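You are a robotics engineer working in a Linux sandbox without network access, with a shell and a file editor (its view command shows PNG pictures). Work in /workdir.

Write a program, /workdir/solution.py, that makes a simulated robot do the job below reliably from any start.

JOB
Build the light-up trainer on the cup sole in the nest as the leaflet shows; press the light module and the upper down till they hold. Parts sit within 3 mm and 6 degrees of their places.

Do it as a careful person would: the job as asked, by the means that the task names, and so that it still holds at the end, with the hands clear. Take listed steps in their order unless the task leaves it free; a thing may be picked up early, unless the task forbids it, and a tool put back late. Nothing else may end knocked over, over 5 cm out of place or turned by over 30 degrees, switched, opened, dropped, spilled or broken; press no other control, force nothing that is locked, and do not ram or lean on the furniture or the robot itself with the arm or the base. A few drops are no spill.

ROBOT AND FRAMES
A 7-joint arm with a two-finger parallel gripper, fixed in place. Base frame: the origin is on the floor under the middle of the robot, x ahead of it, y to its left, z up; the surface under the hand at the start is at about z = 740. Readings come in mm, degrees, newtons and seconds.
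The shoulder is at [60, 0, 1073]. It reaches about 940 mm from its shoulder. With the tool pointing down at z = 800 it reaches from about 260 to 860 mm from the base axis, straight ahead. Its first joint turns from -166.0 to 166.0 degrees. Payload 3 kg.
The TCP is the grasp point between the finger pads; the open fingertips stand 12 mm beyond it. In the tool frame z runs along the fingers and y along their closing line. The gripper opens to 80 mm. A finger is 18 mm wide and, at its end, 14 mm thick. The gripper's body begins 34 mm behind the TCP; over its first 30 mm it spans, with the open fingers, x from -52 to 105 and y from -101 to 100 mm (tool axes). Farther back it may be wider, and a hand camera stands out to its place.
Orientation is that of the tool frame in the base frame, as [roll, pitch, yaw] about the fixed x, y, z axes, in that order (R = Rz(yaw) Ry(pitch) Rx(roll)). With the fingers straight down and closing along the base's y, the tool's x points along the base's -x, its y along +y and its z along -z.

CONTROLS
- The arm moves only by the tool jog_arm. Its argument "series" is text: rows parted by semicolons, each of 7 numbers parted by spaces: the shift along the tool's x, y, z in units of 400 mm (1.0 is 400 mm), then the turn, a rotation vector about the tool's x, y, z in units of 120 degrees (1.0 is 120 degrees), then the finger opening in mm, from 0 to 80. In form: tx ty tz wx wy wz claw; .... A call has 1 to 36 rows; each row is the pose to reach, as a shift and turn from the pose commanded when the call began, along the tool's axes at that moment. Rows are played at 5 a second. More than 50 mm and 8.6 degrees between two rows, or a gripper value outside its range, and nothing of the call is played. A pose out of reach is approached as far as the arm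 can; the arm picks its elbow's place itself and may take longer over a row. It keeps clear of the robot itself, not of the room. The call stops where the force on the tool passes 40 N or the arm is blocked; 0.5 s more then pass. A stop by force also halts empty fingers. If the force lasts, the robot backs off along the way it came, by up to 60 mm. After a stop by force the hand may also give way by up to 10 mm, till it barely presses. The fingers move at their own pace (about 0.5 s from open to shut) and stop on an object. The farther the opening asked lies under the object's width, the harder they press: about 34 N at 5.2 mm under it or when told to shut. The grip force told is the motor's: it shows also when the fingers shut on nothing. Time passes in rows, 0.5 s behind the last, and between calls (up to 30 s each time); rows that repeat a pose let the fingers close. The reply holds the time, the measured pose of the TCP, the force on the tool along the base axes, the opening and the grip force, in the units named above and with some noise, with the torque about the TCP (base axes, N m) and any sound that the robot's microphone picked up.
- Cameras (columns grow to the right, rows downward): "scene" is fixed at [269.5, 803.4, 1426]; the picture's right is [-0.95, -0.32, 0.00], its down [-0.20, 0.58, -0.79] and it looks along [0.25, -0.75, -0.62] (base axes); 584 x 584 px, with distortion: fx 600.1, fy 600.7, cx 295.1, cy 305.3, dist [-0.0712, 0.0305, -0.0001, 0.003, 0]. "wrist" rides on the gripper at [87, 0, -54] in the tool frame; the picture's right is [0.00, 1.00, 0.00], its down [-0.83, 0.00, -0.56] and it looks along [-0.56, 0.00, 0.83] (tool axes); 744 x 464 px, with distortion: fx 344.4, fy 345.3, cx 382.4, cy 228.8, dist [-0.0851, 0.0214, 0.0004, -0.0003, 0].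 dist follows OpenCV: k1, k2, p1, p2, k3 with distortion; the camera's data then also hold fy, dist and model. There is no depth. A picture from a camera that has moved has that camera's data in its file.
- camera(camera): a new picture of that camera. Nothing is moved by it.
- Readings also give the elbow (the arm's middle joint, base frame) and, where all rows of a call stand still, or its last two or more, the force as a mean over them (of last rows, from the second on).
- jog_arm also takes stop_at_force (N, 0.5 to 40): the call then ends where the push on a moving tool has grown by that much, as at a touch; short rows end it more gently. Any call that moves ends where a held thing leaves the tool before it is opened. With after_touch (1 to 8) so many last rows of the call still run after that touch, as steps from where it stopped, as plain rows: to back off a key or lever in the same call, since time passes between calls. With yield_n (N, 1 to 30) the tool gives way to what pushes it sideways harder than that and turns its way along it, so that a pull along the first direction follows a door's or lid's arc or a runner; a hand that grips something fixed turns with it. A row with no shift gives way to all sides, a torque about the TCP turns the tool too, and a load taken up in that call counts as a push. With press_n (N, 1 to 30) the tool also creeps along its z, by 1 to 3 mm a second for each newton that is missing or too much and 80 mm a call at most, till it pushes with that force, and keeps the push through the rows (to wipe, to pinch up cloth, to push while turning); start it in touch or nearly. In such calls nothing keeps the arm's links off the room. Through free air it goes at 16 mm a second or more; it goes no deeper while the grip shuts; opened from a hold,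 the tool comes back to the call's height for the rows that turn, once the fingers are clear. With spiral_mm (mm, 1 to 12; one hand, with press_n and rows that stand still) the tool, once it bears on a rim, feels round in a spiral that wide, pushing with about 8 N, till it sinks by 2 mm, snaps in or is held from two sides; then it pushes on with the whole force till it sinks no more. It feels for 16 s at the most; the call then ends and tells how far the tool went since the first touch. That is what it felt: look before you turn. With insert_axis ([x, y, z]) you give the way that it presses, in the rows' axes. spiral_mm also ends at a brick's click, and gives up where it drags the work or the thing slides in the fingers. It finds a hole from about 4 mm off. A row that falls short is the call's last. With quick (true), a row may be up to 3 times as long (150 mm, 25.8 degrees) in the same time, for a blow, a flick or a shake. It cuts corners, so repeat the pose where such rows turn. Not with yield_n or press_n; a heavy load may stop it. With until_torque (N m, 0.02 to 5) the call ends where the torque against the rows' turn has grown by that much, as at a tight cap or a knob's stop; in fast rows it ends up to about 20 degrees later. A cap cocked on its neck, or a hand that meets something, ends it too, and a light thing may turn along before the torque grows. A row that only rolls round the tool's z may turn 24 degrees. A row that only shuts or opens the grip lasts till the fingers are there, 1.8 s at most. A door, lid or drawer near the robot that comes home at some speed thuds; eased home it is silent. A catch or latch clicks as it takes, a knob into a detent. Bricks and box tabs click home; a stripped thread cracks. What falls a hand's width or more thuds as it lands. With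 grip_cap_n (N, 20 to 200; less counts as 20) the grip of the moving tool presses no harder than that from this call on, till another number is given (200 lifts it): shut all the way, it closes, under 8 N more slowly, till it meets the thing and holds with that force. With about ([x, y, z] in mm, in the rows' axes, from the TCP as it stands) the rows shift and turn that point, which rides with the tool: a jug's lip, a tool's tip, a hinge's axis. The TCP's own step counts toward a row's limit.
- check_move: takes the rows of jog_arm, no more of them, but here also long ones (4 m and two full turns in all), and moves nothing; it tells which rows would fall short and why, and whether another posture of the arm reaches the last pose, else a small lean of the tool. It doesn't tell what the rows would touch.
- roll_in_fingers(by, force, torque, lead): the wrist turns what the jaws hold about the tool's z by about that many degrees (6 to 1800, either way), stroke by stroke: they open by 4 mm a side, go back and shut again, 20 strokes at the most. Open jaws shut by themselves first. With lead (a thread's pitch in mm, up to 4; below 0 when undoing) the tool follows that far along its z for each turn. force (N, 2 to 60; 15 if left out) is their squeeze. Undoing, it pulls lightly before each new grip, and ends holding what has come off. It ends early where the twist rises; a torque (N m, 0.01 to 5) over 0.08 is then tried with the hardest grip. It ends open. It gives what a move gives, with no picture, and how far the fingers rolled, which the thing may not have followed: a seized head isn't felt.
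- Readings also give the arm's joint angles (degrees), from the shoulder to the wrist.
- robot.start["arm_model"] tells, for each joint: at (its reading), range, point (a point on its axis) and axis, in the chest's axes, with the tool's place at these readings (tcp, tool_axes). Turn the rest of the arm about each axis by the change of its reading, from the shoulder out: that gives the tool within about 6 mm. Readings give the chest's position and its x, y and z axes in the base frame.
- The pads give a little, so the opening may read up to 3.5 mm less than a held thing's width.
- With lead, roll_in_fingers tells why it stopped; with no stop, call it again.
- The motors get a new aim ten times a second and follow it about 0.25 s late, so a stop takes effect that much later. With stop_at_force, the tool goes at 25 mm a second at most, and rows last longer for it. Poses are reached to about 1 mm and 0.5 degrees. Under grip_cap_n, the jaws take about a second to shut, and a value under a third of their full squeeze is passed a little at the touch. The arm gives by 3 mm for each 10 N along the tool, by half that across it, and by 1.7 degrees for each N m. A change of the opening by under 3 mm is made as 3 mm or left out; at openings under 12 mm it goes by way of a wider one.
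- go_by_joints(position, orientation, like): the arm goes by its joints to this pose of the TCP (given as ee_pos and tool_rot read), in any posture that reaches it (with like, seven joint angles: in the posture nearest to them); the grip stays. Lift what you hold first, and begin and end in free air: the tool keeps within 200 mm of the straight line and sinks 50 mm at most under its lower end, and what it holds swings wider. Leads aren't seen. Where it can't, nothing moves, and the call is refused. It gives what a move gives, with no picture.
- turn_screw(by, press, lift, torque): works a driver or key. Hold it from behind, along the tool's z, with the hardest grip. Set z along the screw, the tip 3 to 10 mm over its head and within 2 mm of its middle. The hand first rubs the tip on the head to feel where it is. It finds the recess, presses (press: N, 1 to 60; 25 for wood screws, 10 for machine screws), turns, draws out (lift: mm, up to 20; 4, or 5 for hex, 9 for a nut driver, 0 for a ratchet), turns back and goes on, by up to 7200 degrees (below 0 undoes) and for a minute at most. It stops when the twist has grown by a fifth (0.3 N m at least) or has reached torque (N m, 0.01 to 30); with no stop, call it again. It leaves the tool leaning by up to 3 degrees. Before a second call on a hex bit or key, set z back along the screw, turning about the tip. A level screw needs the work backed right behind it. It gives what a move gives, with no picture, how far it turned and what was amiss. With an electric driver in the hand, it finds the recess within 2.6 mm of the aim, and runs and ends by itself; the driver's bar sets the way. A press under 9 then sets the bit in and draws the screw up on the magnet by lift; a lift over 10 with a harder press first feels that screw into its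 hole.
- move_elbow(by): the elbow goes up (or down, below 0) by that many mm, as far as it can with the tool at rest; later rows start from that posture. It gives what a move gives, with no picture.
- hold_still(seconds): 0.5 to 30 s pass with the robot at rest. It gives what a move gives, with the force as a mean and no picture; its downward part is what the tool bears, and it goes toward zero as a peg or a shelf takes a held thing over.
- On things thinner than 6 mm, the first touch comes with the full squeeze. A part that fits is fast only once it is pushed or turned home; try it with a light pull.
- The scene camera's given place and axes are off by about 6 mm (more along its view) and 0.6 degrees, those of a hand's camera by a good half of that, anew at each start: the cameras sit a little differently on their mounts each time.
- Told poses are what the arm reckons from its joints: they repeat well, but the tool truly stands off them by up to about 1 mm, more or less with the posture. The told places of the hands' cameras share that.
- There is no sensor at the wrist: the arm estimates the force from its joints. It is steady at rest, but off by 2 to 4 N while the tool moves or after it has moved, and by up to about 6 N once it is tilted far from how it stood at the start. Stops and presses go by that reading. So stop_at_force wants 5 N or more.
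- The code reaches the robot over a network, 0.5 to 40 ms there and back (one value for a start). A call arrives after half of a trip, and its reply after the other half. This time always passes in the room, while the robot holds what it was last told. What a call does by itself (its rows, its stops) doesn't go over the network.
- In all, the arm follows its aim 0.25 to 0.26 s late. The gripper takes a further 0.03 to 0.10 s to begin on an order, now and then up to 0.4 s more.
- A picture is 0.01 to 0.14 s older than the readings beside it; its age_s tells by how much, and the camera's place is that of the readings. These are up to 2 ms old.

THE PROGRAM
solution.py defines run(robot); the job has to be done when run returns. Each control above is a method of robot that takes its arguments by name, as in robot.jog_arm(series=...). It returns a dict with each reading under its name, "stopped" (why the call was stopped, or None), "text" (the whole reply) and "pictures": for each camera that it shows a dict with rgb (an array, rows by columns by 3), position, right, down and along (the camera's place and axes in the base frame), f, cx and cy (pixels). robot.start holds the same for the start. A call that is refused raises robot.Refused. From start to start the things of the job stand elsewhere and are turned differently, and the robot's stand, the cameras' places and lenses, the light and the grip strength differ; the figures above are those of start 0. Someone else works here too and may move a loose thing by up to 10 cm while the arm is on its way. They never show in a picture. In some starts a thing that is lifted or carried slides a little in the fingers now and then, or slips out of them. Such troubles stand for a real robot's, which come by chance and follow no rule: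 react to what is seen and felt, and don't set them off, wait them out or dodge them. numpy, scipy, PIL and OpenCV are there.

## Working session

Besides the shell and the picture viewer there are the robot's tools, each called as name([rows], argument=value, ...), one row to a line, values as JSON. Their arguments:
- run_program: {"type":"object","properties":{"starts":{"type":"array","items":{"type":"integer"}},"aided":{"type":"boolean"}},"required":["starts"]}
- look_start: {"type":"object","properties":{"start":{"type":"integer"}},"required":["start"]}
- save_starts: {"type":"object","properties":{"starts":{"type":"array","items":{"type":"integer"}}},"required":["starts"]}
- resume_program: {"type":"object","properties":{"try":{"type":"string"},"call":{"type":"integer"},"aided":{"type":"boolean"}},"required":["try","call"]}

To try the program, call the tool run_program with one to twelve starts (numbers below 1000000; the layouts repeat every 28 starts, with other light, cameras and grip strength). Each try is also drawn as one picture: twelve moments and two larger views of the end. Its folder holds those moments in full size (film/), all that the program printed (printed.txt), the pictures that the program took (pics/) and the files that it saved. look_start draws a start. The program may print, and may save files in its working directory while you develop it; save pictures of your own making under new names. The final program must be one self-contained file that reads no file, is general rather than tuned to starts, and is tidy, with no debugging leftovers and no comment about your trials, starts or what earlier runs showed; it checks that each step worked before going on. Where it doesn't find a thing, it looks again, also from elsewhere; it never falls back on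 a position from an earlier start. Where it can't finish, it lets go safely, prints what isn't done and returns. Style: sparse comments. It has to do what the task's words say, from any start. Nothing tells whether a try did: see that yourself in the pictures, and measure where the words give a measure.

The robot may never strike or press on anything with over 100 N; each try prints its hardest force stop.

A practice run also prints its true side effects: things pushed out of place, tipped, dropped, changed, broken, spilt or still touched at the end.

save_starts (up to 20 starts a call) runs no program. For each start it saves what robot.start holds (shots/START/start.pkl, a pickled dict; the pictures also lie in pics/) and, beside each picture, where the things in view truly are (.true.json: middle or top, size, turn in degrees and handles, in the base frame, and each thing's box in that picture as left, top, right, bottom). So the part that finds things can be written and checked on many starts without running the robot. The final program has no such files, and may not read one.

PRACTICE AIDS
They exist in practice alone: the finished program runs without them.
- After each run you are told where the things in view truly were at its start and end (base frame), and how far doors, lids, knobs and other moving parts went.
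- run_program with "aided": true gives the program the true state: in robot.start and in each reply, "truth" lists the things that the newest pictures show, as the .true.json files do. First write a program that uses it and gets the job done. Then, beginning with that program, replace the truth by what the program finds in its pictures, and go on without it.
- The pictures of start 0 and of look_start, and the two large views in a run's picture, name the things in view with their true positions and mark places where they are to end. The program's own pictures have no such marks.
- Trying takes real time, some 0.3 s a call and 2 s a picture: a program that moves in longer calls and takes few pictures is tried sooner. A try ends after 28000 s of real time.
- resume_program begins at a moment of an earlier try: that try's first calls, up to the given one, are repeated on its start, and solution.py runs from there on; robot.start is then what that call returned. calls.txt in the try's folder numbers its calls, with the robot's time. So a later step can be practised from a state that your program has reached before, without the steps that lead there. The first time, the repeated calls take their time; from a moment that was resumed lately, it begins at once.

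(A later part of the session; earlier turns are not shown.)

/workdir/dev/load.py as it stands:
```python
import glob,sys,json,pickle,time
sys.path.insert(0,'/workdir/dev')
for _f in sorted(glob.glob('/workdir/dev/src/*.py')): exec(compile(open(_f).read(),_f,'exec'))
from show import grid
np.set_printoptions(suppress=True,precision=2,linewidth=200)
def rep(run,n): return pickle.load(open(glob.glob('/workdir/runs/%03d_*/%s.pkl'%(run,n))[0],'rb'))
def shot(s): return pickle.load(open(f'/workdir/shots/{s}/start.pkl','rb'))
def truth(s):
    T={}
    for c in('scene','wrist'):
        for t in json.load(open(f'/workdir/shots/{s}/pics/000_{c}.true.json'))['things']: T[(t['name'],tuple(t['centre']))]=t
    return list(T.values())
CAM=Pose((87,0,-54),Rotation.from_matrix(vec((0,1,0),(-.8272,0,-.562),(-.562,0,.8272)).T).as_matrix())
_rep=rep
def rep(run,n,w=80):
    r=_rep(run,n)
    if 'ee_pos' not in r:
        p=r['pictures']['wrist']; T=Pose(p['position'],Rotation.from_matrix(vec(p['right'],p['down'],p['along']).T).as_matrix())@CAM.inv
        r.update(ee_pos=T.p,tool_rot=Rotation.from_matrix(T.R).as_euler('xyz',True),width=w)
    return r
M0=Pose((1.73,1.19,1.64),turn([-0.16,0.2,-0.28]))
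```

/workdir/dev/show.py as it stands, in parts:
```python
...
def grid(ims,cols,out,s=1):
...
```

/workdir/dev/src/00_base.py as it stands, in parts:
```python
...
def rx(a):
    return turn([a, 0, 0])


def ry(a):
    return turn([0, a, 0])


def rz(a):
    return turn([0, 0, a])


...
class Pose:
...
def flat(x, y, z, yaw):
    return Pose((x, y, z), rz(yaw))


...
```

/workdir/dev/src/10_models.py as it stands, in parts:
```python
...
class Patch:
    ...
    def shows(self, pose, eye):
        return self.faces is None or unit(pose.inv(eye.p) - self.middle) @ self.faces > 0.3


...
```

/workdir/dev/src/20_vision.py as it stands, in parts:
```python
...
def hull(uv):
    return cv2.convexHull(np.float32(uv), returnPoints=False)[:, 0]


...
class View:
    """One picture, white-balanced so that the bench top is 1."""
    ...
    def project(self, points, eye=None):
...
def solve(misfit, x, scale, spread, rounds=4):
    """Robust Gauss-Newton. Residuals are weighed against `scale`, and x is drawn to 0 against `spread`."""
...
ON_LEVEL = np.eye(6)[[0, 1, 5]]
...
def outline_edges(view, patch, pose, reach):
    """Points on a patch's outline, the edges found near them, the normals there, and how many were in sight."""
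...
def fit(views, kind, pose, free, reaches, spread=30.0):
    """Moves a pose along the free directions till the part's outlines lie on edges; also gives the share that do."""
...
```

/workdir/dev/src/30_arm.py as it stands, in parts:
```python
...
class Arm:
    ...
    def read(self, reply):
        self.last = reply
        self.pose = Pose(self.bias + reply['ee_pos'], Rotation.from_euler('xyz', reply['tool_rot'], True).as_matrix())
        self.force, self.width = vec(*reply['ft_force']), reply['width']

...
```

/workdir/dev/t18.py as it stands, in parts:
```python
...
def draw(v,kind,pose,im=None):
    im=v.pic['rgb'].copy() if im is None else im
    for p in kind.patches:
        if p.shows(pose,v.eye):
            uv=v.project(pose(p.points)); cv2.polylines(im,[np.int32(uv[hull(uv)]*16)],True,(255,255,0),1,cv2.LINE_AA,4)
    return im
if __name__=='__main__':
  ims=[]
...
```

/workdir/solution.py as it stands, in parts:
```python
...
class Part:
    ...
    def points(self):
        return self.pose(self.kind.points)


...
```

View /workdir/dev/a.png

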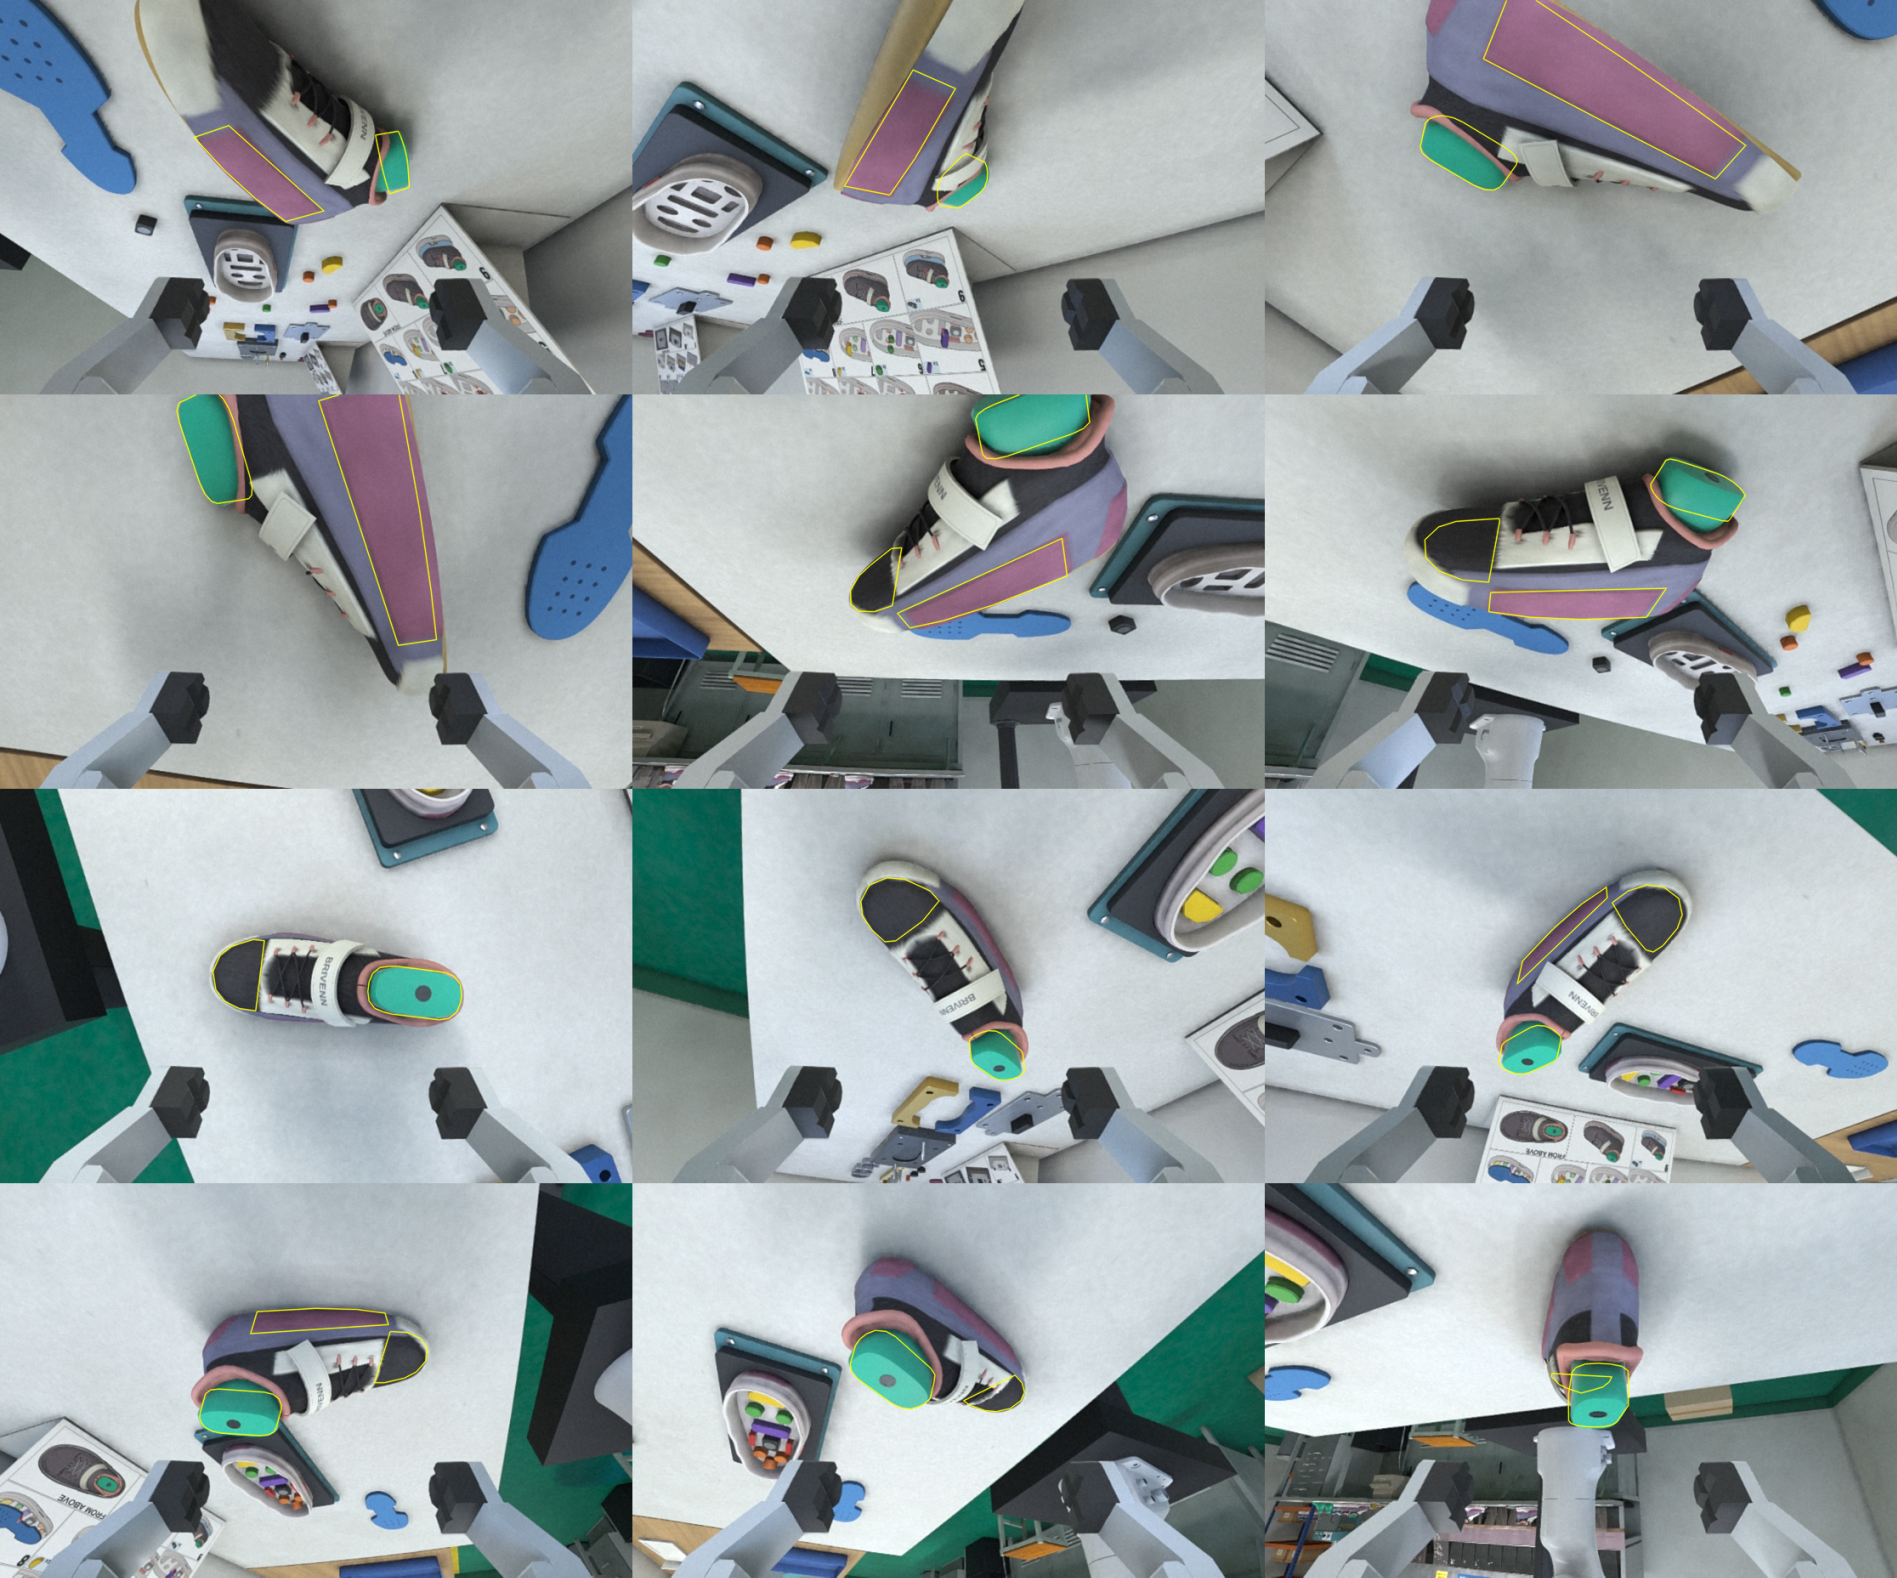

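```bash
cd /workdir; cat > dev/t19.py <<'E'
exec(open('/workdir/dev/t18.py').read().split("if __name__")[0])
sets=[]
for run,U in ((6,Pose((675,348,774),rz(114)@ry(-4.6)@rx(96))@Pose((-.65,-1.23,-58))),(18,flat(443,-183,740,153)@Pose((-.65,-1.23,0)))):
    sets.append([[View(rep(run,'up%02d'%k),'wrist',M) for k in range(16)],U])
for it,reach in enumerate((10,8,6,5,4,3,3)):
    for n,s in enumerate(sets):
        s[1],sh=fit(s[0],UPPER,s[1],np.eye(6) if n==0 else ON_LEVEL,(reach,reach))
        print(it,s[1],round(sh,2),s[1]((-64,0,107)))
    for patch in UPPER.patches[1:4]:
        seen=[]
        for views,U in sets:
            for v in views:
                if patch.shows(U,v.eye):
                    P,uv,n,_=outline_edges(v,patch,U,reach)
                    if len(P)<3: continue
                    # weights on the vertices
                    W=np.zeros((len(P),len(patch.points)))
                    ring=hull(v.project(U(patch.points)))
                    best=np.full(len(P),1e9)
                    for a,b in zip(ring,np.roll(ring,-1)):
                        d=patch.points[b]-patch.points[a]; t=np.clip((P-patch.points[a])@d/(d@d),0,1)
                        e=np.linalg.norm(patch.points[a]+t[:,None]*d-P,axis=1); m=e<best; best[m]=e[m]
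                        W[m]=0; W[m,a]=1-t[m]; W[m,b]=t[m]
                    seen.append((v,U,W,uv,n))
        def mis(x): return np.concatenate([np.sum((v.project(U(W@(patch.points+x.reshape(-1,3))))-uv)*n,1) for v,U,W,uv,n in seen])
        x=solve(mis,np.zeros(patch.points.size),reach/3,0.4,3)
        patch.points=patch.points+x.reshape(-1,3)
        if it==6: print(len(seen),np.median(abs(mis(x))),patch.points.round().astype(int).tolist())
ims=[draw(v,UPPER,U) for views,U in sets for v in views[::3]]
grid(ims,3,'dev/a.png',0.85)
E
python dev/t19.py
```

```text
0 (621.2 325.5 781.8 | 96.1 -5.1 113.7) 0.37 [743.84 310.95 764.81]
0 (443.8 -182.8 740.0 | 0.0 0.0 153.4) 0.54 [ 501.04 -211.5   847.  ]
1 (621.4 325.3 781.2 | 96.0 -5.3 113.8) 0.59 [744.05 310.85 764.11]
1 (443.7 -182.8 740.0 | 0.0 0.0 153.5) 0.68 [ 501.   -211.34  847.  ]
2 (621.5 325.2 780.9 | 96.0 -5.5 113.8) 0.66 [744.18 310.9  763.68]
2 (443.6 -182.8 740.0 | 0.0 0.0 153.6) 0.71 [ 500.94 -211.22  847.  ]
3 (621.6 325.1 780.8 | 96.0 -5.6 113.9) 0.67 [744.28 310.98 763.45]
3 (443.5 -182.8 740.0 | 0.0 0.0 153.7) 0.72 [ 500.91 -211.12  847.  ]
4 (621.7 325.1 780.7 | 96.0 -5.7 113.9) 0.68 [744.33 311.03 763.31]
4 (443.5 -182.7 740.0 | 0.0 0.0 153.7) 0.73 [ 500.91 -211.03  847.  ]
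5 (621.7 325.1 780.7 | 96.0 -5.7 113.9) 0.69 [744.34 311.02 763.21]
5 (443.6 -182.7 740.0 | 0.0 0.0 153.8) 0.73 [ 501.   -210.91  847.  ]
6 (621.7 325.1 780.7 | 96.0 -5.7 113.9) 0.69 [744.37 311.04 763.15]
6 (443.6 -182.7 740.0 | 0.0 0.0 153.9) 0.74 [ 501.02 -210.86  847.  ]
22 0.41227821784944474 [[-65, 30, 3], [-11, 36, 0], [30, 42, 1], [55, 41, 3], [55, 42, 25], [0, 38, 32], [-65, 32, 40]]
1 0.3169775407661887 [[-67, -30, 3], [-10, -39, 3], [30, -43, 2], [58, -40, 3], [57, -41, 22], [0, -37, 30], [-68, -30, 38]]
20 0.43792891521974253 [[56, -33, 33], [74, -32, 28], [90, -22, 30], [102, -11, 31], [106, 5, 31], [101, 19, 31], [89, 31, 28], [81, 34, 28], [58, 35, 33], [59, -15, 45], [58, 18, 44], [85, 4, 41]]
```

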